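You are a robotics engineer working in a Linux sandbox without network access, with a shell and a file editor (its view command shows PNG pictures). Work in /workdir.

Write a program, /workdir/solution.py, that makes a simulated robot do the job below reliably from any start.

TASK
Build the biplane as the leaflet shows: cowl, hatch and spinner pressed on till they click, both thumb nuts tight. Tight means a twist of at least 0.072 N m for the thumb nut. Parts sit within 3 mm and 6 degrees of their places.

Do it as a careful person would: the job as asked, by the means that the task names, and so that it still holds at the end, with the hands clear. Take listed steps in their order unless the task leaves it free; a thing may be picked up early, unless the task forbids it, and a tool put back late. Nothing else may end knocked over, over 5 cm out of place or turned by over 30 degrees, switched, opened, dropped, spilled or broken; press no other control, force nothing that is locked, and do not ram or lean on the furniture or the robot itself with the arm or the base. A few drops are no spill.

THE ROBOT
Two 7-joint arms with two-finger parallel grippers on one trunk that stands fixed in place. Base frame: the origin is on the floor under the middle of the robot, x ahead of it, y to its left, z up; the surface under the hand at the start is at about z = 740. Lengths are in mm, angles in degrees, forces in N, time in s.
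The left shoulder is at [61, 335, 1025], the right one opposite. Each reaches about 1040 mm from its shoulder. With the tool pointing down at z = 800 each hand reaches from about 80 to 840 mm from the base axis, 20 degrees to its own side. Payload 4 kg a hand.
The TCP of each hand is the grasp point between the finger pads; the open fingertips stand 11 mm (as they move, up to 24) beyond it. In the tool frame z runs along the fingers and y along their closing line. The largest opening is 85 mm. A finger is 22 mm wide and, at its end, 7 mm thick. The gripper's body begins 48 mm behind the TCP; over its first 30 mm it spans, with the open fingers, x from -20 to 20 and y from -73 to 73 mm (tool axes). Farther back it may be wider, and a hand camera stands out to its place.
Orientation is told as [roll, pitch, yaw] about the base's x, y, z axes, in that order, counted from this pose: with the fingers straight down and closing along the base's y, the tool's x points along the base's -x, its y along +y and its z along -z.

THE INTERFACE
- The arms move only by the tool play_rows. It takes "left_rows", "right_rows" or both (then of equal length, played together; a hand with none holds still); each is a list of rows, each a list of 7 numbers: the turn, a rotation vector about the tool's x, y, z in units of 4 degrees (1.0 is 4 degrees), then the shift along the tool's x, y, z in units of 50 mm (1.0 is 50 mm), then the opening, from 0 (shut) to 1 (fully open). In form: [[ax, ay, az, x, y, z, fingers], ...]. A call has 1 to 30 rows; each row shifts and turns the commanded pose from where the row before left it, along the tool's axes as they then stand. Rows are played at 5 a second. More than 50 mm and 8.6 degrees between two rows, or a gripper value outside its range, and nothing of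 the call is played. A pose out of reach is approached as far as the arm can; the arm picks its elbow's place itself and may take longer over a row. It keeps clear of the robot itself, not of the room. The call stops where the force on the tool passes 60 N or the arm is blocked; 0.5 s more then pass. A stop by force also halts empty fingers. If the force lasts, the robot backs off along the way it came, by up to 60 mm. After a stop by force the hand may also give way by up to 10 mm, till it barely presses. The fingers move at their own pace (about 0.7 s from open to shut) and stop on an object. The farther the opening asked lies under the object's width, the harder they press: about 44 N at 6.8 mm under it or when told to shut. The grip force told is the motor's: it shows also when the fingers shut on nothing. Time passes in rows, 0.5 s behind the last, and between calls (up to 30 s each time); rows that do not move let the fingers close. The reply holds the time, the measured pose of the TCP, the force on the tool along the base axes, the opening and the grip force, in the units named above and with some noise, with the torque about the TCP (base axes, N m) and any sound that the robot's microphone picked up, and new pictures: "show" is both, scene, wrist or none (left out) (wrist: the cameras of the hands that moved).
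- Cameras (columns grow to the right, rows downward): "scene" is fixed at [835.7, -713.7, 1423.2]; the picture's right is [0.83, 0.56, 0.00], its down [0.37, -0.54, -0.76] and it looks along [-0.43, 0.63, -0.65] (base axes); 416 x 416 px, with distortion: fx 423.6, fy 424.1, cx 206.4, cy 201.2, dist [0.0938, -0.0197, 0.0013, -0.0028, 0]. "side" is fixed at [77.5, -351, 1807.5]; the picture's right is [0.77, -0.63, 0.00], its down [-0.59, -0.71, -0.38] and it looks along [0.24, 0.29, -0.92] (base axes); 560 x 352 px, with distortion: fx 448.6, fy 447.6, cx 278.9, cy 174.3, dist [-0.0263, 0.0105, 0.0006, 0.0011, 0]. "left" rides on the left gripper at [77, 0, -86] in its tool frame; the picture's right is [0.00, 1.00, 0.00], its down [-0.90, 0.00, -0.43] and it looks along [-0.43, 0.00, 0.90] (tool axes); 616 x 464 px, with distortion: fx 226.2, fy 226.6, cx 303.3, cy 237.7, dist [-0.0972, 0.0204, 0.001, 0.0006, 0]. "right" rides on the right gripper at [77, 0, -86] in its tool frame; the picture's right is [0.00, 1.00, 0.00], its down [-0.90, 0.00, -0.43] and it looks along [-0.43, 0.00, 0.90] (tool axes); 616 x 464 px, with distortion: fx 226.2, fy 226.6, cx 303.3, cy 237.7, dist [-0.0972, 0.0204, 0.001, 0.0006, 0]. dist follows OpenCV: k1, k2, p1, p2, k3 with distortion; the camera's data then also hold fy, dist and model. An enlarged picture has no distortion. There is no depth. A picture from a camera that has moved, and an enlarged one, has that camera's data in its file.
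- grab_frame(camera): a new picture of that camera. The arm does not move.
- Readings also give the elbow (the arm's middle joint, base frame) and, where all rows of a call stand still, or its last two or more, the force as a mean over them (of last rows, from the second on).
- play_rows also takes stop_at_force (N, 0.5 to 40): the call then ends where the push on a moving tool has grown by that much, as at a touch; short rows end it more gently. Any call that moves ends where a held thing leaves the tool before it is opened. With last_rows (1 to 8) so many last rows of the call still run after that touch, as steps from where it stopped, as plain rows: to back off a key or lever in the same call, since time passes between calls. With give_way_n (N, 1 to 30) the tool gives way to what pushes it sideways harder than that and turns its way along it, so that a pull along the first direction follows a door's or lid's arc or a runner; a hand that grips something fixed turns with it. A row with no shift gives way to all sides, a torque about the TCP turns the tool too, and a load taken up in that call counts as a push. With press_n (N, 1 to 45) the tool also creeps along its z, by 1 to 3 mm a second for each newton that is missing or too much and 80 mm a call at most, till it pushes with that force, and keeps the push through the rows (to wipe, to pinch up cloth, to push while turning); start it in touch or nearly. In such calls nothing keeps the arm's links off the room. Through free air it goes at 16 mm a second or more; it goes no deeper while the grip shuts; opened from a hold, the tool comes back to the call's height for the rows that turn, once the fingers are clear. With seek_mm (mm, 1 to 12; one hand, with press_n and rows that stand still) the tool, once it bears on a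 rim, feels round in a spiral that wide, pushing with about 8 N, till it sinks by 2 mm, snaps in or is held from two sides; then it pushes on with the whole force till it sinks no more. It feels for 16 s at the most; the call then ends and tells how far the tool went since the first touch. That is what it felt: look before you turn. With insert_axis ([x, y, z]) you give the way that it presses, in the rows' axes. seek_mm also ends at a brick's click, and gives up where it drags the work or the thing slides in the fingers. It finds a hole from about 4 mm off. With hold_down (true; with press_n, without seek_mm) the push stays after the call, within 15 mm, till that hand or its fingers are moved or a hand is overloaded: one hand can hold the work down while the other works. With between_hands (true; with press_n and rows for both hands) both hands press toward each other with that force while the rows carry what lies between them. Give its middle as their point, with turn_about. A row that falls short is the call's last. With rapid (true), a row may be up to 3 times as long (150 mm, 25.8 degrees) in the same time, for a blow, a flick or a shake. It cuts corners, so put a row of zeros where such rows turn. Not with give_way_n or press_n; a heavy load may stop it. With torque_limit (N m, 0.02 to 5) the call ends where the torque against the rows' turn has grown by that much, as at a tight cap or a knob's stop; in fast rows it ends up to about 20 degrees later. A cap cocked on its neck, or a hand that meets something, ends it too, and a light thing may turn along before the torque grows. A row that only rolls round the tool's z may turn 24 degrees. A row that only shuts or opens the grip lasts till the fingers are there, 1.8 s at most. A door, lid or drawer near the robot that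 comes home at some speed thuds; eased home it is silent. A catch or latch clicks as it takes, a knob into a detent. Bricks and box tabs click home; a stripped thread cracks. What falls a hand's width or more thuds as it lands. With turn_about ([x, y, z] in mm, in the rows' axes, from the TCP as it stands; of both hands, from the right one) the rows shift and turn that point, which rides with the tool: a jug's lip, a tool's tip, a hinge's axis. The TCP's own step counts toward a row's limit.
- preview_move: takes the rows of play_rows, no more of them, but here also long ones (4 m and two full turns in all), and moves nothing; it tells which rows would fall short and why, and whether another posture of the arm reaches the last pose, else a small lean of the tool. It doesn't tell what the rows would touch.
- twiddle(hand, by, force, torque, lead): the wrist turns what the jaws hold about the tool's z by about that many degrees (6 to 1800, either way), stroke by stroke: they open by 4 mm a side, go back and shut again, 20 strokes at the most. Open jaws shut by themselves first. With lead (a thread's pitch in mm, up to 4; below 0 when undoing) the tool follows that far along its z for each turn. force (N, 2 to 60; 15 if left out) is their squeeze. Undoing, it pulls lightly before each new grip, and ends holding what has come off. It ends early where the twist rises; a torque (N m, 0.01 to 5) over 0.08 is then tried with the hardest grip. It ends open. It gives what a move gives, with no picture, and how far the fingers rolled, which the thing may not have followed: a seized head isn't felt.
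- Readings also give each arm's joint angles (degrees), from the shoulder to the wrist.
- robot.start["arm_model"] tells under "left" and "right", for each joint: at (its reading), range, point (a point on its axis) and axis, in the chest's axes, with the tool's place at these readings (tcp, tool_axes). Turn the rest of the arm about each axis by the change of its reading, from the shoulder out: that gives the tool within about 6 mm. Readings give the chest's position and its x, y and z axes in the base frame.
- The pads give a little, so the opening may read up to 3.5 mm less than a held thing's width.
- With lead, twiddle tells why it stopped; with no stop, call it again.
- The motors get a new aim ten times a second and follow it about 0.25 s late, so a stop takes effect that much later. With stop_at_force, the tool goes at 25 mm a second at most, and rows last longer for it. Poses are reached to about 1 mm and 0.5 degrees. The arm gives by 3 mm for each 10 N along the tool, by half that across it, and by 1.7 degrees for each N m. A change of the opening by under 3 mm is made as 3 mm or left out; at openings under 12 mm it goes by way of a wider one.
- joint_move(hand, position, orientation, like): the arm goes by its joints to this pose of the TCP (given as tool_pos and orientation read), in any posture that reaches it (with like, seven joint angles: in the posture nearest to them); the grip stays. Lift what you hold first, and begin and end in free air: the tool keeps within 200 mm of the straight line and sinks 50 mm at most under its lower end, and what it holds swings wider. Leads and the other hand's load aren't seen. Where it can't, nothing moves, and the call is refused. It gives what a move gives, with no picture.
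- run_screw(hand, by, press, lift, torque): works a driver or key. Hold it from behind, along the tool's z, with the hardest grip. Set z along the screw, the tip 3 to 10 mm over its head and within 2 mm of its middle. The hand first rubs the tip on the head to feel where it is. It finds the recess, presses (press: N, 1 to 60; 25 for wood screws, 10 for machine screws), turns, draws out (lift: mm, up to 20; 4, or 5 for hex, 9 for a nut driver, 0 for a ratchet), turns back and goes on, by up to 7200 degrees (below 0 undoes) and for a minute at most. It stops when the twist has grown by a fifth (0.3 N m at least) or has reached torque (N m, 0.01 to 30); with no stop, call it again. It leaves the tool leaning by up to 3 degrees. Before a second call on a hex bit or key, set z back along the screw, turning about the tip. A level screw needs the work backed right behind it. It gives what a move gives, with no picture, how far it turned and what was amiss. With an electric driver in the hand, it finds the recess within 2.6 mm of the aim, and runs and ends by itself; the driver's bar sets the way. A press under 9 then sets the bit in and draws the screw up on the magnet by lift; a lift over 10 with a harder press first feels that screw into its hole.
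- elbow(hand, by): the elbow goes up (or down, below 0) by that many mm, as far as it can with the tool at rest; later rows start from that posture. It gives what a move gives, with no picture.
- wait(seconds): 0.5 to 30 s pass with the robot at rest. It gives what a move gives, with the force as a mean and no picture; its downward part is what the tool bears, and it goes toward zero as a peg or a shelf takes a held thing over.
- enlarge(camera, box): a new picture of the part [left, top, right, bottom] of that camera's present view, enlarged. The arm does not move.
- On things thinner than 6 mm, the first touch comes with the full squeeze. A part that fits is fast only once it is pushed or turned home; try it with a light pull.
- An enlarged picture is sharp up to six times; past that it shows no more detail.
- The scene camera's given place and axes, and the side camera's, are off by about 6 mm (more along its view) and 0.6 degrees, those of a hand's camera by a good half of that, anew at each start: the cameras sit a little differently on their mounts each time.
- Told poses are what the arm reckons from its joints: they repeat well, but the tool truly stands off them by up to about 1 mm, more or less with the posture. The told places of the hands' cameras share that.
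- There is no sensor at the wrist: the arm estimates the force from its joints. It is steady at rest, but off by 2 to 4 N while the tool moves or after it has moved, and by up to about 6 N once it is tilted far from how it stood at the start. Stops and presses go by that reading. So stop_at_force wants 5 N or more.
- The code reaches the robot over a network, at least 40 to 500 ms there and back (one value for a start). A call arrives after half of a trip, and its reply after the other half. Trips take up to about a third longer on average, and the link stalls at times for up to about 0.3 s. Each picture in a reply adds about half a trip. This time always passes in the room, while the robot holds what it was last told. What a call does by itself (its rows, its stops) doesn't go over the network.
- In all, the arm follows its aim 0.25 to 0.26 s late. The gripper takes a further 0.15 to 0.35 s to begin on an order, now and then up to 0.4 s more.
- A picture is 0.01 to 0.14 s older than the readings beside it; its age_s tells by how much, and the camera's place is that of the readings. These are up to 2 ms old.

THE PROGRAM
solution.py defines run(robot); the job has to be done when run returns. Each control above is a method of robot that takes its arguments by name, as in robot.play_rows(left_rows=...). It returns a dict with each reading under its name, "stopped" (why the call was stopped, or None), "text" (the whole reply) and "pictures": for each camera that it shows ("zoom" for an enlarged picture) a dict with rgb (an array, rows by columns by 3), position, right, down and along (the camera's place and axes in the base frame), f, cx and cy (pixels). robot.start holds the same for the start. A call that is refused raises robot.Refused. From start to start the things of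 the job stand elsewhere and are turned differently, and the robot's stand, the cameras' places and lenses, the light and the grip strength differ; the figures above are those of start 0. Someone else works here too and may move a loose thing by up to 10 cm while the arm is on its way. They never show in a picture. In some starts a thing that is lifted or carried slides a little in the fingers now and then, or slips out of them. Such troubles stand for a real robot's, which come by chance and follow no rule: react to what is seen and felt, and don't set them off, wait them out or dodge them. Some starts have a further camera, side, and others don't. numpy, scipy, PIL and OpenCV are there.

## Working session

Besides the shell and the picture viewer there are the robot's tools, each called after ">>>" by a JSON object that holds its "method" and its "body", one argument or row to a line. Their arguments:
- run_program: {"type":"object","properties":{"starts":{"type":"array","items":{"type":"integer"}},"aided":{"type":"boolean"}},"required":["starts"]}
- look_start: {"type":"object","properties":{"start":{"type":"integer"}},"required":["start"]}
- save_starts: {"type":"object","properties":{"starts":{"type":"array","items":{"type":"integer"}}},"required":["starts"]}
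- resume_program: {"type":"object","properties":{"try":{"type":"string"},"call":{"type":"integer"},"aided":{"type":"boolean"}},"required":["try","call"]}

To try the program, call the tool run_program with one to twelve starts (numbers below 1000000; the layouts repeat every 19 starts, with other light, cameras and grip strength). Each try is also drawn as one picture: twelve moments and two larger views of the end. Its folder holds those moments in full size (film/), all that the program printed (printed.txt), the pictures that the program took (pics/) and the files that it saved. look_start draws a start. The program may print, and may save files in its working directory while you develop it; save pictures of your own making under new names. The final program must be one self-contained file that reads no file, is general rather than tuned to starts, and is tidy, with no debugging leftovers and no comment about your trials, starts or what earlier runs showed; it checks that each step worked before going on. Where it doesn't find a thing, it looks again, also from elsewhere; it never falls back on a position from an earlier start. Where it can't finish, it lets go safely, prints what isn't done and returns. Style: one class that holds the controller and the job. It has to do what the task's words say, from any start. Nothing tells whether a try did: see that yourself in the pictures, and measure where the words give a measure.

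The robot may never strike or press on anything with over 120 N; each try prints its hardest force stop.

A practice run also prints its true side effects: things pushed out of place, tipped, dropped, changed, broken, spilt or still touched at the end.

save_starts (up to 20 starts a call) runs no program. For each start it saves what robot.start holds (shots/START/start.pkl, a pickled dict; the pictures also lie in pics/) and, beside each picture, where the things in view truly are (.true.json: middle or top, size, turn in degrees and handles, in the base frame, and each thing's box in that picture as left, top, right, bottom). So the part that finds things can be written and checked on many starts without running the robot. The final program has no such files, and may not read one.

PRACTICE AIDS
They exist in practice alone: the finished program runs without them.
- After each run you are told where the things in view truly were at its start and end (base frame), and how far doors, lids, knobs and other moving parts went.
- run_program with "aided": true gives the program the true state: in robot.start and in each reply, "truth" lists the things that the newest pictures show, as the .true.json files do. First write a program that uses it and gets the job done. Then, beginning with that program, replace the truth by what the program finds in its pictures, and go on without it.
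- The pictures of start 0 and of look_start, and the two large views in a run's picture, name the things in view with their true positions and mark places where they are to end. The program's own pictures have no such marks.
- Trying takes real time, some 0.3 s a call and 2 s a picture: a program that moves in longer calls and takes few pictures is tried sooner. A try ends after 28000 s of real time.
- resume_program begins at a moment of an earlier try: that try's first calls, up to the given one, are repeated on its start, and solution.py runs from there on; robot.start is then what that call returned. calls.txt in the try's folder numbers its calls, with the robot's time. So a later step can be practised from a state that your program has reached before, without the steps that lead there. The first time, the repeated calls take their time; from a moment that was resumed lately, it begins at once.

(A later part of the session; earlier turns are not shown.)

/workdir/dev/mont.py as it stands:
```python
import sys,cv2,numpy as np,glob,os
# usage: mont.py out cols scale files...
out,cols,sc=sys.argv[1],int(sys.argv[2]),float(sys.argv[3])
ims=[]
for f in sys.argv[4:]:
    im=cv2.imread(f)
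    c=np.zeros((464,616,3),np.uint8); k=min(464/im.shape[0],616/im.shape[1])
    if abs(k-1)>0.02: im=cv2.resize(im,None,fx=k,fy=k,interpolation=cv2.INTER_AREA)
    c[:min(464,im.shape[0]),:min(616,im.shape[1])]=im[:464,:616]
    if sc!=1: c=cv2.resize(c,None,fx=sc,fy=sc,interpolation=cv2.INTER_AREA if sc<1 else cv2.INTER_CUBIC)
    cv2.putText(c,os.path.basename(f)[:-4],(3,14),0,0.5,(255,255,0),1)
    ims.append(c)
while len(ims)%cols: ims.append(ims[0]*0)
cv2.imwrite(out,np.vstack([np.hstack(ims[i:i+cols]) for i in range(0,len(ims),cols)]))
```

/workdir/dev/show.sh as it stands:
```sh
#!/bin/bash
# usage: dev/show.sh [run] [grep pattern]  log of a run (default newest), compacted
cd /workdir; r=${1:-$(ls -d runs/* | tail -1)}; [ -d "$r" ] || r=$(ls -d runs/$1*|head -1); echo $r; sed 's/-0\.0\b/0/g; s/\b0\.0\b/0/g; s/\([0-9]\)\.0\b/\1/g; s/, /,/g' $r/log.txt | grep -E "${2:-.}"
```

```bash
cd /workdir; dev/show.sh | cut -c1-190 | head -230
```

```text
runs/024_start0
[11s c7] fit1 fuselage 0.99 doubt 0.15 d [4.3,4.4,-6.6,0.3,-0.1,-0.2]
[16s c11] fit2 fuselage 0.99 doubt 0.09 d [-0.9,-4.1,-0.4,-0.1,0,0]
[20s c15] fit3 fuselage 1.00 doubt 0.18 d [0.2,0.2,0,-0.1,-0.2,0]
[26s c19] fit4 fuselage 0.94 doubt 0.12 d [-0.3,0,0,0,0.1,0.2]
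[30s c23] fit5 fuselage 1.00 doubt 0.14 d [-0.3,0,0.3,-0.1,0,0]
[30s c23] mount left True [-2.35,3.28,-5.65,-0.07,-0.21,-0.35] board [379.94,-64.86,751.88,0,0,0.12]
[48s c31] fit6 fuselage 0.99 doubt 0.15 d [-0.1,0.2,-2.3,0.3,-0.2,0.2]
[53s c35] fit7 fuselage 0.96 doubt 0.11 d [-0.4,1.4,-0.2,-0.1,-0.2,0]
[57s c39] fit8 fuselage 1.00 doubt 0.18 d [0.2,0.6,-0.1,0.1,-0.2,0]
[62s c43] fit9 fuselage 0.94 doubt 0.12 d [0,0.5,0.1,0,0.1,0]
[67s c47] fit10 fuselage 0.98 doubt 0.14 d [-0.7,0,0.3,-0.1,0.1,0]
[67s c47] mount right True [1.61,0.75,-1.79,0.02,-0.44,0.06] board [379.51,-65.16,751.61,0,0,0.12]
[67s c47] CHECKPOINT before battery call 47 real 25 cpu 2
[67s c47] ==== MOUNT battery
[70s c51] cand11 battery [[-22,-330]]
[78s c59] rec12 battery 0.73 [-21.6,-326.7,0.7,0,0.3,102.3] 1.6s
[78s c59] cand13 receiver [[-132,199]]
[99s c70] rec14 receiver 0.69 [-129.1,195.9,0.1,-0.1,0.1,-111.7] 1.2s
[99s c70] cand15 hatch [[-2,-166]]
[121s c81] rec16 hatch 0.65 [-0.7,-166.3,0.2,-0.1,-0.3,22.4] 2.1s
[121s c81] cand17 cowl [[180,90],[-185,-265],[-48,-22],[-184,43],[-184,-14]]
[140s c96] rec18 cowl 0.57 [178.3,79.9,10.3,2.2,163.7,45.8] 1.0s
[162s c109] rec19 cowl 0.35 [-200.1,-279,14,-28.2,111.5,-18.2] 1.5s
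[179s c117] rec20 cowl 0.00 None 0.1s
[179s c117] cand21 left nut [[-48,-22],[-134,243],[-104,-197],[-95,-243],[-185,-206],[-184,-14],[-184,104],[-184,43],[-184,203],[-184,132],[-185,73]]
[195s c125] rec22 left nut 0.33 [-57.2,-26.7,18.3,132.6,6.2,74.5] 0.8s
[214s c136] rec23 left nut 0.33 [-134.8,252.6,13.1,73.3,-164.4,0.1] 1.0s
[236s c147] rec24 left nut 0.61 [-103.4,-196.7,0.4,0,0,17.5] 1.2s
[236s c147] cand25 right nut [[-48,-22],[-134,243],[-95,-243],[-185,-206],[-184,-14],[-184,104],[-184,43],[-184,203],[-184,132],[-185,73]]
[251s c155] rec26 right nut 0.38 [-56.8,-25.8,18.5,132.9,6,74.3] 1.2s
[273s c166] rec27 right nut 0.30 [-129.2,252.8,0.7,100.3,-73,-67.1] 1.1s
[294s c177] rec28 right nut 0.77 [-94.5,-241.9,0.3,0,0,174] 0.5s
[308s c184] cand29 cowl [[183,85],[-134,276],[-138,355],[-184,254],[-183,298],[-183,-45],[-183,389],[46,485],[137,494],[12,524]]
[317s c192] rec30 cowl 0.92 [176.5,88.2,0.8,-0.1,-0.4,172.8] 0.8s
[333s c196] PLAN battery right grip [10,0,15,0,0,0] gap 10 from [-21.6,-326.7,0.7,0,0.3,102.3] to [64,0,49,0,0,0] 8.9s
[337s c199] fit31 battery 0.94 doubt 0.17 d [-0.8,0.2,0,0,0.1,1]
[342s c202] fingers right 0 -> 18.1 44.2
[356s c208] watch True [133,150,191] [0.2,-22.1,-114.9]
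[358s c211] fit32 fuselage 1.00 doubt 0.06 d [-0.1,0,-0.1,-0.1,0,0]
[358s c211] fit33 fuselage 0.97 doubt 0.23 d [0.3,0.3,0.1,-0.2,-0.3,0.1]
[358s c211] fit34 battery 0.72 doubt 0.12 d [-0.4,0.3,1.2,0,0.3,0.1]
[358s c211] fit35 battery 0.69 doubt 0.13 d [-0.4,0.4,1.3,-0.1,0.4,0]
[358s c211] fit36 battery 0.70 doubt 0.12 d [-0.9,0.4,2.3,0.1,14,-0.1]
[358s c211] fit37 battery 0.72 doubt 0.13 d [-0.4,0.4,1.9,-0.3,-12.3,-0.1]
[358s c211] fit38 battery 0.43 doubt 0.24 d [7.3,0.4,-6.7,0.1,-1.5,0.1]
[358s c211] fit39 battery 0.45 doubt 0.19 d [0.7,0,-2.7,-0.1,-10.2,-0.6]
[371s c219] push stopped left [-0.3,-0.1,-3.8] dF [0,1,2] w 18.1
[372s c220] RELEASE battery rel seat [0.1,0.1,-0.2,-0.1,0.3,0]
[373s c221] fingers right 28.1 -> 27.5 0
[376s c225] fit40 fuselage 0.93 doubt 0.13 d [-0.3,0,0.4,0.1,0.1,0]
[376s c225] fit41 fuselage 0.98 doubt 0.23 d [0.4,0.2,0.2,-0.2,-0.2,0]
[376s c225] fit42 battery 0.90 doubt 0.13 d [0.6,0,0.1,0.5,0.2,0.5]
[376s c225] ==== DONE battery True rel seat [0.6,0,0.5,0.7,0.3,0.5]
[376s c225] CHECKPOINT before receiver call 225 real 148 cpu 34
[376s c225] ==== MOUNT receiver
[386s c230] PLAN receiver left grip [0,0,11,0,0,0] gap 16 from [-129.1,195.9,0.1,-0.1,0.1,-111.7] to [-39.4,0,53,0,0,0] 0.9s
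[390s c233] fit43 receiver 0.93 doubt 0.19 d [-0.7,-0.7,0,0.1,0,1.8]
[396s c236] fingers left 0 -> 20.5 43.4
[410s c242] watch True [-109,-150,189] [0.1,-21.5,65.1]
[411s c245] fit44 fuselage 0.90 doubt 0.16 d [0.4,0.2,0.2,0,0,0.1]
[411s c245] fit45 fuselage 0.91 doubt 0.23 d [-0.5,0.2,-0.1,0.2,0,0.1]
[411s c245] fit46 receiver 0.87 doubt 0.16 d [-0.6,0.1,-0.7,-0.1,0.9,0.1]
[423s c253] push stopped left [-0.2,0.3,-4.4] dF [0,0,1] w 20
[424s c254] RELEASE receiver rel seat [0.1,-0.3,0.6,-0.1,0,0]
[425s c255] fingers left 30.5 -> 30.8 0
[428s c259] fit47 fuselage 0.94 doubt 0.13 d [0.2,0.2,0.6,0.1,0,-0.1]
[428s c259] fit48 fuselage 0.94 doubt 0.23 d [-0.9,0,-0.2,0.2,0,0]
[428s c259] fit49 receiver 0.93 doubt 0.17 d [-0.2,-0.3,0,0.2,0.2,-0.1]
[428s c259] ==== DONE receiver True rel seat [-0.2,-0.3,0.6,0.2,0.2,-0.1]
[428s c259] CHECKPOINT before hatch call 259 real 168 cpu 36
[428s c259] ==== MOUNT hatch
[438s c264] PLAN hatch right grip [0,0,2,0,0,0] gap 16 from [-0.7,-166.3,0.2,-0.1,-0.3,22.4] to [64.2,0.3,60,0,0,0] 0.7s
[443s c267] fit50 hatch 0.86 doubt 0.11 d [-1.1,0.6,0,-0.1,0,-0.1]
[448s c270] fingers right 0 -> 38.1 43.4
[464s c276] watch True [64,166,203] [-0.1,-22.1,-89.9]
[466s c279] fit51 fuselage 0.99 doubt 0.06 d [-0.2,-0.3,-0.3,-0.1,0,0]
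[466s c279] fit52 fuselage 0.96 doubt 0.26 d [0.4,-0.2,0.1,-0.1,-0.3,0]
[466s c279] fit53 hatch 0.88 doubt 0.07 d [-0.5,0.5,-1,0.5,0,-0.3]
[478s c287] push stopped left [-0.4,-0.3,-5.6] dF [1,1,1] w 38.1
   c291 play_rows {'heard': 'snap'}
[481s c291] press True -1.4/3 -1.3/7 -1.1/11 -0.3/13
[481s c291] !! PATH right -0.34 0 hand of 2
[482s c292] RELEASE hatch rel seat [-0.1,0.3,0.1,0.6,-0.2,0]
[484s c293] fingers right 48.1 -> 48.1 0
[487s c297] fit54 fuselage 0.99 doubt 0.07 d [-0.5,-0.5,-0.2,-0.1,0,0]
[487s c297] fit55 fuselage 0.98 doubt 0.20 d [-0.1,-0.3,0.2,-0.1,-0.3,0.1]
[487s c297] fit56 hatch 0.81 doubt 0.07 d [0.1,0,0.7,-0.5,-0.4,-0.1]
[487s c297] ==== DONE hatch True rel seat [0.1,-0.1,0.5,-0.6,-0.4,-0.1]
[487s c297] CHECKPOINT before cowl call 297 real 196 cpu 38
[487s c297] ==== MOUNT cowl
[497s c302] PLAN cowl left grip [0,0,2,0,0,0] gap 16 from [176.5,88.2,0.8,-0.1,-0.4,172.8] to [-39.4,-0.5,60,0,0,-0.1] 0.9s
[503s c305] fit57 cowl 0.99 doubt 0.15 d [-0.2,0,0.1,-0.1,0.1,0]
[508s c308] fingers left 0 -> 38.1 43.3
[520s c313] watch True [-109,-150,200] [-0.2,-21.6,65]
[521s c316] fit58 fuselage 0.87 doubt 0.14 d [-0.1,0.3,0.5,0,0,0]
[521s c316] fit59 fuselage 0.86 doubt 0.31 d [-1,0.6,-0.2,0.1,0,0.1]
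[521s c316] fit60 cowl 0.91 doubt 0.09 d [-0.4,-0.1,-1.3,-0.4,0,0.3]
[533s c324] push stopped left [0.4,0.7,-6] dF [-1,0,0] w 38.1
   c327 play_rows {'heard': 'snap'}
[536s c327] press True -1.8/3 -1.6/7 -0.7/9
[537s c328] RELEASE cowl rel seat [-0.1,-1.1,1.5,-0.4,0,0.1]
[538s c329] fingers left 48.1 -> 48.1 0.1
[541s c333] fit61 fuselage 0.94 doubt 0.13 d [0,-0.2,0.5,0.1,0,0]
[541s c333] fit62 fuselage 0.92 doubt 0.29 d [-0.9,0.2,-0.3,0.1,0,0.2]
[541s c333] fit63 cowl 0.96 doubt 0.07 d [0,0,0.4,0,-0.3,0.3]
[541s c333] ==== DONE cowl True rel seat [0.1,-0.1,0.9,0,-0.2,0.3]
[541s c333] CHECKPOINT before motor call 333 real 222 cpu 41
[541s c333] ==== MOUNT motor
[545s c337] PLAN motor left grip [-21,0,-6,0,0,0] gap 16 from [-20.8,235,16,0,0,0] to [-58.8,-0.4,44,0,0,-0.1] 0.5s
[549s c340] fit64 motor 0.92 doubt 0.17 d [0.5,0.3,0.1,0,-0.2,0]
[554s c343] fingers left 0 -> 21.9 44
[562s c348] watch True [22,-150,212] [0.1,-21.6,115.1]
[563s c351] fit65 fuselage 0.94 doubt 0.21 d [0.5,-0.2,0.3,0,0,0.1]
[563s c351] fit66 fuselage 0.93 doubt 0.26 d [-0.5,-0.2,-0.6,0.1,-0.2,0.1]
[563s c351] fit67 motor 0.83 doubt 0.10 d [0.2,0.1,-0.5,0.1,0,0]
[578s c359] push stopped left [-0.3,0.3,-4.5] dF [-1,0,1] w 21.9
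[579s c360] RELEASE motor rel seat [0.2,-0.2,0.7,-0.1,0.2,0]
[580s c361] fingers left 31.9 -> 32.4 0.2
[583s c365] fit68 fuselage 0.94 doubt 0.27 d [0.2,-0.2,-0.1,0,0,0.1]
[583s c365] fit69 fuselage 0.94 doubt 0.25 d [-0.7,-0.1,-0.7,0,-0.2,0]
[583s c365] fit70 motor 0.96 doubt 0.10 d [0,0.2,0.1,0.1,-1.1,-0.2]
[583s c365] ==== DONE motor True rel seat [0,0.1,0.4,0.1,-1.1,-0.2]
[583s c365] CHECKPOINT before propeller call 365 real 242 cpu 42
[583s c365] ==== MOUNT propeller
[587s c369] PLAN propeller left grip [-4,0,-7,0,0,0] gap 16 from [-14.8,335,30,0,0,0] to [-87.1,-0.8,44,0,0,0.1] 0.4s
[592s c372] fit71 propeller 0.89 doubt 0.17 d [-0.4,-0.1,0,-0.1,0,-0.1]
[597s c375] fingers left 0 -> 79.7 43.6
[608s c383] watch True [-46,-150,148] [0.2,-21.8,115.1]
[609s c386] fit72 motor 0.94 doubt 0.39 d [-0.1,0.1,0.1,0,0,0]
[609s c386] fit73 motor 0.83 doubt 0.86 d [-1.3,0,0,0,0,0]
[609s c386] fit74 propeller 0.79 doubt 0.17 d [0.6,-0.1,-1,0.2,-1.5,0]
[622s c394] push stopped left [3.9,0.2,-0.3] dF [-3,0,1] w 79.7
[623s c395] RELEASE propeller rel seat [0,0.1,0.2,0.1,-1.1,-0.2]
[624s c396] fingers left 89.7 -> 85.3 0
[627s c400] fit75 motor 0.94 doubt 0.27 d [0.6,-0.2,0.2,0,-0.1,0.1]
[627s c400] fit76 motor 0.78 doubt 0.87 d [-0.5,-0.4,-0.1,0,0,0.1]
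[627s c400] fit77 propeller 0.85 doubt 0.22 d [-0.4,-0.5,0.3,-0.1,-0.5,0]
[627s c400] ==== DONE propeller True rel seat [0.1,-0.3,0.5,0,-1.7,-0.1]
[627s c400] CHECKPOINT before spinner call 400 real 262 cpu 43
[627s c400] ==== MOUNT spinner
[637s c405] PLAN spinner right grip [-12,0,-6,0,0,0] gap 16 from [-52.2,-340,30,0,-3.5,0] to [-95.1,-0.8,44,0,0,0.1] 0.4s
[643s c408] fit78 spinner 1.00 doubt 0.24 d [-0.8,0.5,0,0,0,0.6]
[648s c411] fingers right 0 -> 15.9 44
[667s c418] watch True [-52,149,148] [0,-21.8,-115.1]
[668s c421] fit79 motor 0.97 doubt 0.49 d [-0.5,0.4,0,0,0,0]
[668s c421] fit80 motor 0.88 doubt 0.86 d [0.3,0,-0.2,0,0,-0.1]
[668s c421] fit81 spinner 0.76 doubt 0.20 d [-0.8,0.1,0,0,-2.6,0]
[668s c421] fit82 spinner 0.87 doubt 0.19 d [-0.9,0.3,0.3,0,-5.6,0]
[668s c421] fit83 spinner 0.91 doubt 0.18 d [-0.9,0.4,0.4,0,6.7,-0.1]
[668s c421] fit84 spinner 0.59 doubt 0.27 d [1.5,0.4,-3.6,0,-3.1,-0.1]
[668s c421] fit85 spinner 0.53 doubt 0.49 d [-2.8,0.2,3,0,3.3,0]
[668s c421] fit86 spinner 0.46 doubt 0.64 d [-0.3,0.3,-4.9,0,-2.2,-0.1]
[679s c429] push stopped left [4.6,0.6,-0.3] dF [-2,1,1] w 15.9
   c441 play_rows {'heard': 'snap'}
[688s c441] press True -0.8/1 -0.4/3 -0.4/2 -0.4/2 0/4 0/5 0/6 0.4/6 0.5/9 0.6/8 0.8/10 1.7/11
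[688s c441] !! PATH right -1.27 0 hand of 2
[689s c442] RELEASE spinner rel seat [1.5,0.2,0.8,-0.1,-1.2,-0.3]
[691s c443] fingers right 25.9 -> 25.7 0
[694s c447] fit87 motor 0.92 doubt 0.24 d [1.4,-0.7,0.2,0,-0.1,0]
[694s c447] fit88 motor 0.93 doubt 0.88 d [1.4,-1.2,0.3,0,0,-0.1]
[694s c447] fit89 spinner 0.92 doubt 0.14 d [-0.3,-0.1,0.4,-0.1,0,0.3]
[694s c447] ==== DONE spinner True rel seat [1.1,-0.2,0.7,0,-1.3,0.3]
[694s c447] CHECKPOINT before tailplane call 447 real 294 cpu 45
[694s c447] ==== MOUNT tailplane
[704s c452] PLAN tailplane left grip [15,0,1,0,0,90] gap 16 from [70.5,305,12,0,0,0] to [148.2,-0.5,60,0,0,0.1] 1.2s
[712s c455] fit90 tailplane 0.96 doubt 0.10 d [0.3,0.4,0.4,0.2,0,-0.1]
[717s c458] fingers left 0 -> 42.1 43.3
[726s c463] watch True [206,-166,187] [-0.1,-22,90.1]
[727s c466] fit91 fuselage 0.90 doubt 0.29 d [1.2,-0.1,0.3,-0.1,0.1,-0.1]
[727s c466] fit92 fuselage 0.95 doubt 0.35 d [0.6,-1.6,0,0.2,0,-0.3]
[727s c466] fit93 tailplane 0.95 doubt 0.08 d [0.3,0.2,-1.4,1,0.4,-0.1]
[727s c466] !! TROUBLE tailplane RuntimeError('the tailplane lies askew in the fingers')
[742s c473] push stopped left [0.2,0.2,-6] dF [1,-1,1] w 42.1
[742s c473] RELEASE tailplane rel seat [-184.6,-159.4,-58,-0.2,0.1,0.1]
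[744s c474] fingers left 48.1 -> 48.3 0
[766s c486] rec94 tailplane 0.85 [-34.7,-161.2,4.4,179.6,-0.2,0.9] 0.7s
[766s c486] NO PLAN tailplane 0.1s
[766s c486] NO PLAN tailplane 7.8s
[766s c486] !! TROUBLE tailplane RuntimeError('no hand can get at the tailplane')
[785s c492] cand95 tailplane []
[798s c499] cand96 tailplane [[-18,-169]]
[821s c511] rec97 tailplane 0.89 [-35,-161,0.6,-0.1,0.1,0] 0.8s
[821s c513] PLAN tailplane right grip [15,0,1,0,0,90] gap 16 from [-35,-161,0.6,-0.1,0.1,0] to [149.3,-0.8,60,0,0,0] 1.2s
[830s c516] fit98 tailplane 0.94 doubt 0.09 d [-0.8,0.2,0.1,-0.2,0,0.1]
[836s c519] fingers right 0 -> 42.1 42.9
[844s c524] watch True [206,164,186] [0.1,-21.8,-89.9]
[845s c527] fit99 fuselage 0.90 doubt 0.24 d [-0.9,-0.9,0,-0.2,0,0]
[845s c527] fit100 fuselage 0.95 doubt 0.37 d [0.2,0,0.8,-0.1,-0.2,0.2]
[845s c527] fit101 tailplane 0.96 doubt 0.05 d [-0.5,0.5,0.2,-0.1,-0.3,0.2]
[856s c534] push free left [0,-0.5,-4.3] dF [-1,0,5] w 42.1
[857s c535] RELEASE tailplane rel seat [0,0.8,0.6,-0.1,0.2,-0.1]
[859s c536] fingers right 52.1 -> 52.4 0
[862s c540] fit102 fuselage 0.98 doubt 0.28 d [-0.2,0.4,0.1,-0.1,-0.1,-0.1]
[862s c540] fit103 fuselage 0.95 doubt 0.42 d [0.6,0.7,0.8,-0.1,-0.3,0.1]
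[862s c540] fit104 tailplane 0.94 doubt 0.05 d [0.4,-0.1,0,0.1,0.2,0]
[862s c540] ==== DONE tailplane True rel seat [0.3,0,0.2,0,0.1,0]
[862s c540] CHECKPOINT before fin call 540 real 372 cpu 61
[862s c540] ==== MOUNT fin
[867s c544] PLAN fin left grip [5,0,18,0,0,0] gap 16 from [163.2,178.6,11,0,0,0] to [166.5,-1.5,66,0,0,-0.1] 0.5s
[878s c548] fit105 fin 0.87 doubt 0.24 d [1.9,-0.7,0,-0.5,0,0.2]
[883s c551] fingers left 0 -> 4.1 39.7
[891s c556] watch True [170,-167,213] [0,-22.1,90.1]
[892s c559] fit106 tailplane 0.96 doubt 0.08 d [0.7,0.3,0.6,0.1,-0.3,0.1]
[892s c559] fit107 tailplane 1.00 doubt 0.51 d [-0.2,-1,0.4,0,-0.1,0.2]
[892s c559] fit108 fin 0.89 doubt 0.11 d [1.8,0.1,-0.5,0,-0.3,0]
[904s c566] push free left [0.2,0,-1.8] dF [-2,1,5] w 4.1
[904s c567] RELEASE fin rel seat [0.8,0.4,-1.3,0.1,0,-0.1]
[906s c568] fingers left 14.1 -> 14 0.1
[909s c572] fit109 tailplane 0.99 doubt 0.07 d [1.2,-0.2,0.1,0.1,-0.1,-0.2]
[909s c572] fit110 tailplane 0.99 doubt 0.55 d [0.2,-1.5,-0.1,0,0,-0.1]
[909s c572] fit111 fin 0.82 doubt 0.08 d [-1.3,0,-2.1,-0.2,0,0.4]
[909s c572] ==== DONE fin True rel seat [0.9,0.1,-1.2,-0.1,-0.2,0.3]
[909s c572] CHECKPOINT before left wing call 572 real 391 cpu 62
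[909s c572] ==== MOUNT left wing
[913s c576] PLAN left wing left grip [5,68,-4,0,0,-90] gap 16 from [158.7,239.3,12,0,0,0] to [0.3,17.6,25,0,0,-0.1] 0.7s
[923s c580] fit112 left wing 0.98 doubt 0.10 d [0.9,0.2,0.6,-0.2,-0.2,0]
[929s c583] fingers left 0 -> 57.5 43.4
[938s c588] watch True [-39,-52,178] [0.1,-21.9,90.1]
[939s c591] fit113 fuselage 0.00 doubt inf d [0,0,0,0,0,0]
[939s c591] fit114 fuselage 0.89 doubt 0.19 d [1,0.5,0.7,0.1,0,-0.1]
[939s c591] fit115 left wing 0.92 doubt 0.07 d [-1,-0.3,-0.1,0.6,0.1,0]
[951s c598] push free left [0.2,-2.2,0.2] dF [1,5,1] w 57.5
[952s c599] RELEASE left wing rel seat [-0.2,-1.7,0.4,0.3,0,-0.2]
[954s c600] fingers left 67.5 -> 67.2 0
[957s c604] fit116 fuselage 0.96 doubt 1.50 d [0,-1.8,0.1,0,-0.1,-0.2]
[957s c604] fit117 fuselage 0.89 doubt 0.18 d [-0.6,-1,0.2,0.3,-0.1,-0.2]
[957s c604] fit118 left wing 0.93 doubt 0.07 d [0.8,0,-0.7,-1.5,-0.4,0.1]
[957s c604] ==== DONE left wing True rel seat [0.9,-0.3,1,-1.2,-0.5,0.1]
[957s c604] CHECKPOINT before right wing call 604 real 412 cpu 64
```

View /workdir/runs/024_start0/film.png

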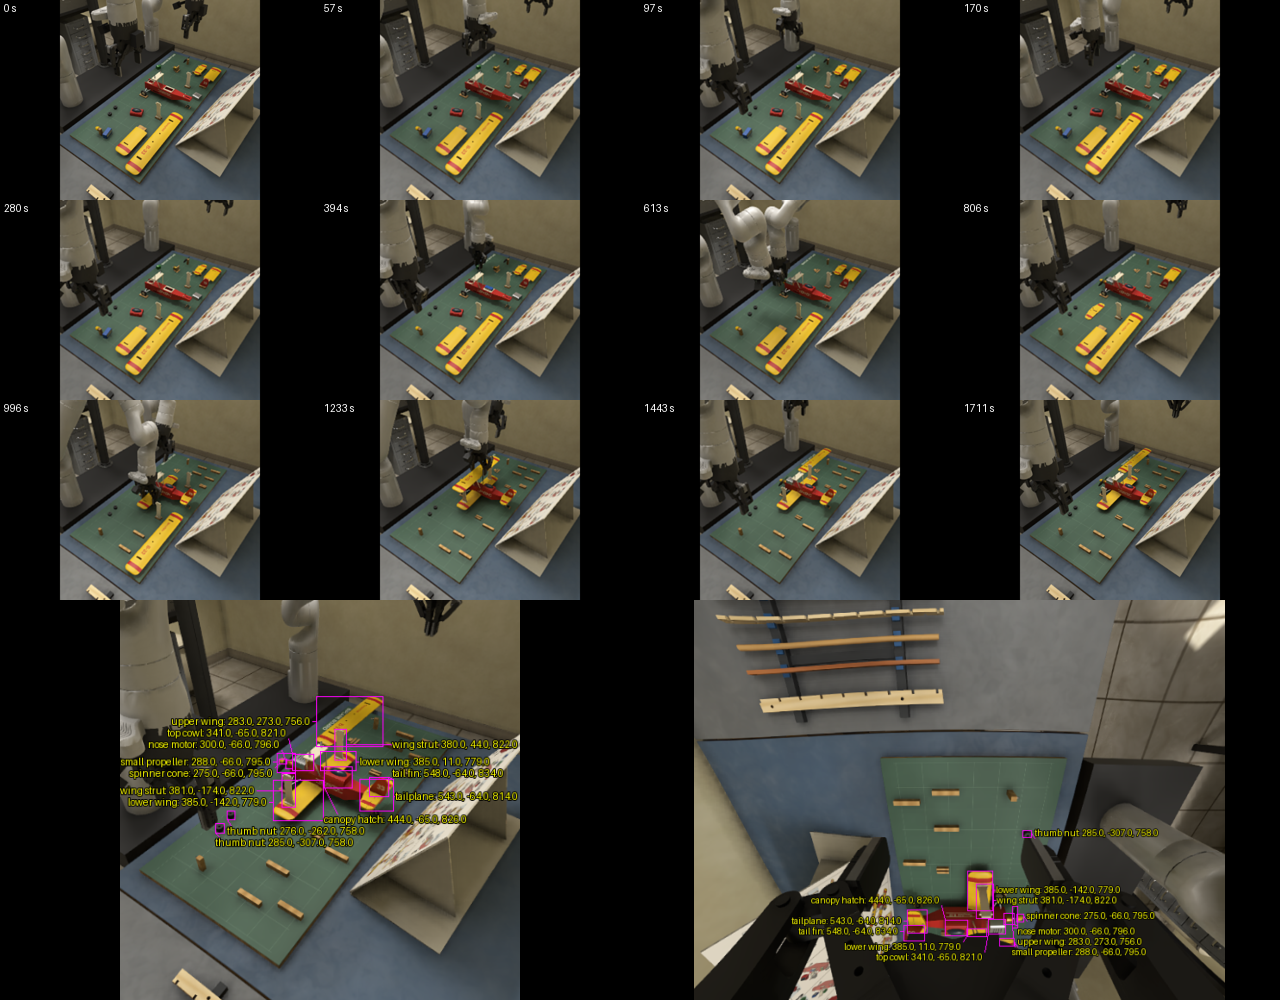

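```bash
cd /workdir && dev/show.sh | cut -c1-170 | tail -n +231 | grep -v CHECKP | head -175; du -sh runs/024_start0; df -h . | tail -1
```

```text
[957s c604] ==== MOUNT right wing
[963s c608] PLAN right wing right grip [5,-68,-4,0,0,90] gap 10 from [79,-239.2,12,0,0,0] to [0.4,-20.7,25,0,0,-0.3] 1.6s
[967s c611] fit119 right wing 0.98 doubt 0.09 d [-1.1,0,0.2,-0.1,-0.1,0]
[972s c614] fingers right 0 -> 58.1 43.8
[982s c619] watch True [-40,49,178] [0,-22.1,-90.1]
[984s c622] fit120 fuselage 0.00 doubt inf d [0,0,0,0,0,0]
[984s c622] fit121 fuselage 0.89 doubt 0.19 d [0.7,-0.2,0.7,0.1,-0.2,0]
[984s c622] fit122 right wing 0.89 doubt 0.08 d [-0.2,0.1,-0.8,-0.1,0,-0.1]
[996s c629] push free left [0.5,0.1,-0.4] dF [-1,-1,0] w 58.1
[997s c630] RELEASE right wing rel seat [-0.9,3.8,1.1,0.1,-0.1,0.2]
[999s c631] fingers right 68.1 -> 68.3 0
[1002s c635] fit123 fuselage 0.93 doubt 1.50 d [0,3.8,0.1,0.2,-0.1,0.4]
[1002s c635] fit124 fuselage 0.84 doubt 0.20 d [0,3.7,0.3,-0.1,-0.1,0.4]
[1002s c635] fit125 right wing 0.94 doubt 0.06 d [-0.2,-0.3,-1,1,0,0.7]
[1002s c635] ==== DONE right wing True rel seat [-0.9,-0.3,0.3,0.9,-0.1,0.7]
[1002s c635] ==== MOUNT left strut
[1006s c639] PLAN left strut left grip [0,0,42,0,0,0] gap 16 from [97,135,8,0,0,0] to [1.1,109.9,33,0,0,0.1] 0.3s
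[1016s c643] fit126 left strut 0.89 doubt 0.23 d [0.8,0.2,0,0,0,0]
[1022s c646] fingers left 0 -> 4.1 39.6
[1030s c651] watch True [111,-40,211] [0,-22,114.9]
[1032s c654] fit127 left wing 1.00 doubt 0.09 d [-1.4,0.6,-0.1,0,-0.1,0.2]
[1032s c654] fit128 left wing 1.00 doubt 0.58 d [-1.2,-0.9,-0.7,-0.1,0,0]
[1032s c654] fit129 left strut 0.91 doubt 0.11 d [1.5,0,0.2,-0.2,-0.4,-0.2]
[1041s c661] push free left [-0.1,0.2,0.2] dF [0,0,-1] w 4.1
[1042s c663] fit130 left wing 1.00 doubt 0.20 d [-0.2,-0.1,0,-0.1,-0.1,-0.4]
[1042s c663] RELEASE left strut rel seat [-0.3,0.3,0,-1.1,-0.7,0.2]
[1043s c664] fingers left 14.1 -> 14 0.1
[1046s c668] fit131 left wing 1.00 doubt 0.11 d [0.7,0,0,0,-0.1,-0.4]
[1046s c668] fit132 left wing 0.89 doubt 0.67 d [0.8,-1.5,-1,-0.1,-0.1,-0.6]
[1046s c668] fit133 left strut 0.90 doubt 0.08 d [-0.1,-0.1,-2,-0.3,0.6,0.6]
[1046s c668] ==== DONE left strut True rel seat [-0.5,0.2,-3,-1.5,-0.1,0.6]
[1046s c668] ==== MOUNT right strut
[1056s c673] PLAN right strut right grip [0,0,42,0,0,0] gap 16 from [97,-135,8,0,0,0] to [1.4,-106.1,33,0,0,0.1] 0.5s
[1062s c676] fit134 right strut 0.89 doubt 0.21 d [-0.4,-0.1,0,-0.1,0.1,0.1]
[1067s c679] fingers right 0 -> 4.1 40
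[1076s c684] watch True [111,44,210] [-0.1,-21.9,-114.6]
[1077s c687] fit135 right wing 1.00 doubt 0.09 d [0,-0.4,0,0.1,-0.1,0]
[1077s c687] fit136 right wing 1.00 doubt 0.57 d [1,-0.3,-0.4,0.1,-0.1,0]
[1077s c687] fit137 right strut 0.91 doubt 0.11 d [-0.4,0,-0.7,-0.2,-0.1,0.2]
[1086s c694] push free left [0.2,-0.8,0] dF [2,-1,1] w 4.1
[1087s c696] fit138 right wing 0.99 doubt 0.20 d [-0.1,0.6,0.3,0.3,-0.2,-0.6]
[1087s c696] RELEASE right strut rel seat [-0.2,0.1,0.1,1,0,0.6]
[1089s c697] fingers right 14.1 -> 14 0
[1092s c701] fit139 right wing 1.00 doubt 0.12 d [-1.3,0.6,-0.2,0,-0.2,-0.6]
[1092s c701] fit140 right wing 0.99 doubt 0.65 d [0.1,0.3,-0.5,0,-0.1,-0.3]
[1092s c701] fit141 right strut 0.93 doubt 0.06 d [1.8,0,-0.2,0.3,0.2,0.8]
[1092s c701] ==== DONE right strut True rel seat [0.5,0,-1.5,1.3,-0.1,0.8]
[1092s c701] ==== MOUNT upper wing
[1096s c705] PLAN upper wing right grip [5,0,-3,0,0,90] gap 16 from [159,-240,12,0,0,0] to [1.2,1.9,112,0,0,0.1] 0.3s
[1102s c708] fit142 upper wing 1.00 doubt 0.11 d [-0.9,-0.1,0.1,-0.2,-0.1,0]
[1107s c711] fingers right 0 -> 58.1 44.1
[1116s c716] watch True [-49,167,248] [0,-21.6,-89.6]
[1117s c719] fit143 fuselage 0.74 doubt 0.23 d [-0.9,-0.9,0,0.1,-0.2,0.2]
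[1117s c719] fit144 fuselage 0.90 doubt 0.52 d [0.2,0.3,0.4,-0.1,-0.2,-0.1]
[1117s c719] fit145 upper wing 0.84 doubt 0.10 d [-0.9,0,-0.9,-0.1,-0.5,0.4]
[1127s c727] push stopped left [0.2,-0.2,-20.3] dF [1,1,-1] w 58.1
[1132s c733] fit146 fuselage 0.72 doubt 0.23 d [-0.5,-0.4,0,0.1,-0.1,0.1]
[1132s c733] fit147 fuselage 0.90 doubt 0.51 d [0.4,0.6,0.3,0,-0.2,-0.3]
[1132s c733] fit148 upper wing 0.89 doubt 0.10 d [0,0.1,-0.1,0,0,-0.1]
[1145s c741] push stopped left [0.2,-0.4,-6.1] dF [0,-1,2] w 58.1
[1146s c742] RELEASE upper wing rel seat [-0.6,0.3,2.1,0.6,0.1,0]
[1148s c743] fingers right 68.1 -> 68.3 0.1
[1150s c747] fit149 fuselage 0.82 doubt 0.56 d [-0.2,-0.1,0.1,-0.1,-0.1,-0.1]
[1150s c747] fit150 fuselage 0.90 doubt 0.52 d [0.6,0.3,0.2,-0.1,-0.2,-0.3]
[1150s c747] fit151 fuselage 0.83 doubt 0.62 d [0,-0.1,0,-0.1,-0.1,-0.1]
[1150s c747] fit152 fuselage 0.89 doubt 0.56 d [0.7,0.4,0.3,-0.1,0,-0.4]
[1150s c747] !! TROUBLE upper wing RuntimeError('the fuselage is not to be seen in its place')
[1156s c750] fingers right 74.3 -> 74.5 0
[1161s c755] PLAN upper wing right grip [5,0,-3,0,0,90] gap 16 from [-0.1,1.2,114.1,0.6,0.1,0.4] to [0.5,0.9,112,0,0,0.4] 0.2s
[1166s c758] fit153 upper wing 1.00 doubt 0.12 d [0.9,-0.4,-0.5,0.9,-0.2,0.1]
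[1171s c761] fingers right 0 -> 58.1 43.8
[1180s c767] watch True [-50,166,248] [-0.2,-21.6,-89.6]
[1181s c770] fit154 fuselage 0.74 doubt 0.23 d [0.1,-0.5,0.1,-0.1,-0.2,0.1]
[1181s c770] fit155 fuselage 0.88 doubt 0.50 d [0.9,0.7,0.6,-0.1,-0.2,-0.3]
[1181s c770] fit156 upper wing 0.84 doubt 0.10 d [-0.3,-0.1,-0.6,0.4,-0.4,0.6]
[1194s c778] push stopped left [-0.2,-0.2,-6.3] dF [-2,1,2] w 58.1
[1199s c784] fit157 fuselage 0.73 doubt 0.23 d [-0.9,-0.9,0,-0.1,-0.1,0.1]
[1199s c784] fit158 fuselage 0.92 doubt 0.52 d [0.2,0.5,0.7,-0.1,-0.2,-0.2]
[1199s c784] fit159 upper wing 0.81 doubt 0.11 d [0,0,-0.2,0.2,0,0]
[1209s c792] push stopped left [-0.2,0.3,-21.1] dF [-1,0,0] w 58.1
[1214s c798] fit160 fuselage 0.80 doubt 0.36 d [-0.1,-0.6,0,0.2,-0.2,0.3]
[1214s c798] fit161 fuselage 0.90 doubt 0.51 d [1,1.3,0.4,0,-0.2,-0.3]
[1214s c798] fit162 upper wing 0.82 doubt 0.11 d [0,0,0,0.1,0,-0.1]
[1224s c806] push stopped left [-0.1,0.2,-21] dF [0,0,0] w 58.1
[1228s c812] fit163 fuselage 0.84 doubt 0.23 d [-0.4,0.4,0.1,-0.1,-0.2,-0.2]
[1228s c812] fit164 fuselage 0.92 doubt 0.53 d [0.6,1.5,0.5,0,-0.3,-0.6]
[1228s c812] fit165 upper wing 0.83 doubt 0.11 d [0,0,0,0,0,0]
[1238s c820] push stopped left [0,0,-21] dF [1,0,1] w 58.1
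[1242s c826] fit166 fuselage 0.81 doubt 0.26 d [-0.2,-0.1,0,0.1,-0.1,0]
[1242s c826] fit167 fuselage 0.88 doubt 0.51 d [1,1.2,0.3,0,-0.3,-0.4]
[1242s c826] fit168 upper wing 0.82 doubt 0.11 d [0,0,0.1,0,0,0]
[1255s c834] push stopped left [0.3,-0.2,-6.4] dF [0,0,3] w 58.1
[1261s c840] fit169 fuselage 0.80 doubt 0.35 d [-0.3,-0.3,0,0.1,-0.1,0.1]
[1261s c840] fit170 fuselage 0.87 doubt 0.51 d [0.8,1,0.4,0,-0.2,-0.4]
[1261s c840] fit171 upper wing 0.83 doubt 0.10 d [0,0,-0.1,0,-0.1,0]
[1271s c848] push stopped left [-0.5,0.8,-21.1] dF [-1,-1,-1] w 58.1
[1274s c851] !! TROUBLE upper wing RuntimeError('the upper wing does not go home')
[1289s c858] push stopped left [0.2,-0.3,-9.2] dF [1,1,0] w 58.1
[1289s c858] RELEASE upper wing rel seat [-101.6,342.7,-106.7,-0.2,0.1,-1]
[1291s c859] fingers right 68.1 -> 68.3 0.1
[1313s c871] rec172 upper wing 0.99 [-94.9,340.7,6.8,-0.2,179,0] 0.6s
[1313s c871] NO PLAN upper wing 0.1s
[1335s c883] PLAN upper wing right grip [5,0,5,-127,127,0] gap 16 from [-94.9,340.7,6.8,-0.2,179,0] to [-95,340,8,0.2,180,0] 14.9s
[1342s c886] fit173 upper wing 1.00 doubt 2.50 d [-0.5,0,0,0,0,0.1]
[1348s c889] fingers right 0 -> 57.2 42
[1361s c895] push stopped left [-0.1,-0.2,-2.9] dF [-1,0,0] w 57.2
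[1361s c895] RELEASE upper wing rel seat [-91.1,342.6,-105.1,1.6,179.8,0.2]
[1363s c896] fingers right 67.2 -> 67.5 0
[1384s c908] rec174 upper wing 1.00 [-103.8,339.3,6.9,-180,0.6,-1] 0.6s
[1384s c908] NO PLAN upper wing 0.2s
[1400s c938] PLAN upper wing left grip [5,-5,2,-119,119,16] gap 16 from [-103.8,339.3,6.9,-180,0.6,-1] to [-105,340,8,-180,0.2,0] 8.9s
[1410s c941] fit175 upper wing 0.99 doubt 2.50 d [-0.4,0,0,0,0,0]
   c944 play_rows {'stopped': 'stopped in row 3 (left hand): the held thing left the tool'}
[1416s c945] !! NOT ARRIVED left [-2.67,3.32,-10.02,-0.29,0.04,0.32] None
[1416s c945] fingers left 0 -> 0 33.7
[1416s c945] !! TROUBLE upper wing RuntimeError('the fingers missed the upper wing')
[1418s c946] fingers left 6 -> 5.9 0
[1431s c953] cand176 upper wing [[-92,236]]
[1448s c964] rec177 upper wing 1.00 [-101,341.8,8.1,-179.9,0.9,0.1] 0.5s
[1448s c964] NO PLAN upper wing 0.1s
[1448s c966] PLAN upper wing left grip [5,0,5,-127,127,0] gap 16 from [-101,341.8,8.1,-179.9,0.9,0.1] to [-95,340,8,0.2,180,0] 7.4s
[1461s c969] fit178 upper wing 1.00 doubt 2.50 d [0.8,0,0,0,0,0]
[1466s c972] fingers left 0 -> 55.9 43
   c973 play_rows {'stopped': 'stopped in row 5 (left hand): the held thing left the tool'}
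[1468s c974] !! TROUBLE upper wing RuntimeError('the upper wing slipped out of the fingers')
[1470s c975] fingers left 6 -> 5.9 0.2
[1482s c982] cand179 upper wing []
[1495s c989] cand180 upper wing [[-99,338]]
[1503s c997] rec181 upper wing 1.00 [-105.5,338.8,-0.1,-0.1,-1,-0.5] 0.6s
[1503s c997] NO PLAN upper wing 6.0s
[1503s c997] NO PLAN upper wing 13.1s
[1503s c997] !! TROUBLE upper wing RuntimeError('no hand can get at the upper wing')
[1533s c1003] cand182 upper wing [[-99,234]]
[1550s c1014] rec183 upper wing 1.00 [-105.4,339.8,0.1,0.1,-1.2,-0.5] 0.5s
[1550s c1014] NO PLAN upper wing 6.1s
[1550s c1014] NO PLAN upper wing 13.0s
[1550s c1014] !! TROUBLE upper wing RuntimeError('no hand can get at the upper wing')
[1580s c1020] cand184 upper wing [[-98,233]]
[1598s c1031] rec185 upper wing 1.00 [-106,339.5,7.4,-179.9,0.7,-0.6] 0.5s
[1598s c1031] NO PLAN upper wing 0.1s
[1614s c1090] PLAN upper wing left grip [5,-5,2,-119,119,16] gap 16 from [-106,339.5,7.4,-179.9,0.7,-0.6] to [-105,340,8,-180,0.2,0] 8.6s
[1626s c1093] fit186 upper wing 1.00 doubt 2.50 d [0.5,0,0,0,0,-0.1]
[1632s c1096] fingers left 0 -> 19.2 11.1
[1632s c1096] !! TROUBLE upper wing RuntimeError('the fingers missed the upper wing')
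[1635s c1097] fingers left 25.2 -> 24.8 0
[1647s c1104] cand187 upper wing [[-94,235]]
[1666s c1115] rec188 upper wing 1.00 [-102.3,340,7.2,-179.8,0.7,-0.8] 0.6s
[1666s c1115] NO PLAN upper wing 0.1s
[1683s c1150] PLAN upper wing left grip [5,-5,2,-119,119,16] gap 16 from [-102.3,340,7.2,-179.8,0.7,-0.8] to [-105,340,8,-180,0.2,0] 9.3s
[1693s c1153] fit189 upper wing 1.00 doubt 2.50 d [0.5,0,0,0,0,0]
   c1156 play_rows {'stopped': 'stopped in row 3 (left hand): the held thing left the tool'}
[1700s c1157] !! NOT ARRIVED left [-0.43,-1.83,-10.07,-0.63,0.45,0.11] None
[1700s c1157] fingers left 0 -> 0 33.3
[1700s c1157] !! TROUBLE upper wing RuntimeError('the fingers missed the upper wing')
[1702s c1158] fingers left 6 -> 5.9 0
108M	runs/024_start0
/dev/vda        252G  2.2G   79G   3% /
```

```bash
cd /workdir && r=runs/024_start0; python3 dev/mont.py tmp/m.png 3 1 $r/f145*_?.jpg $r/f149*.jpg $r/f150*.jpg $r/f153*.jpg $r/f133*_1.jpg
```

```text
(no output)
```

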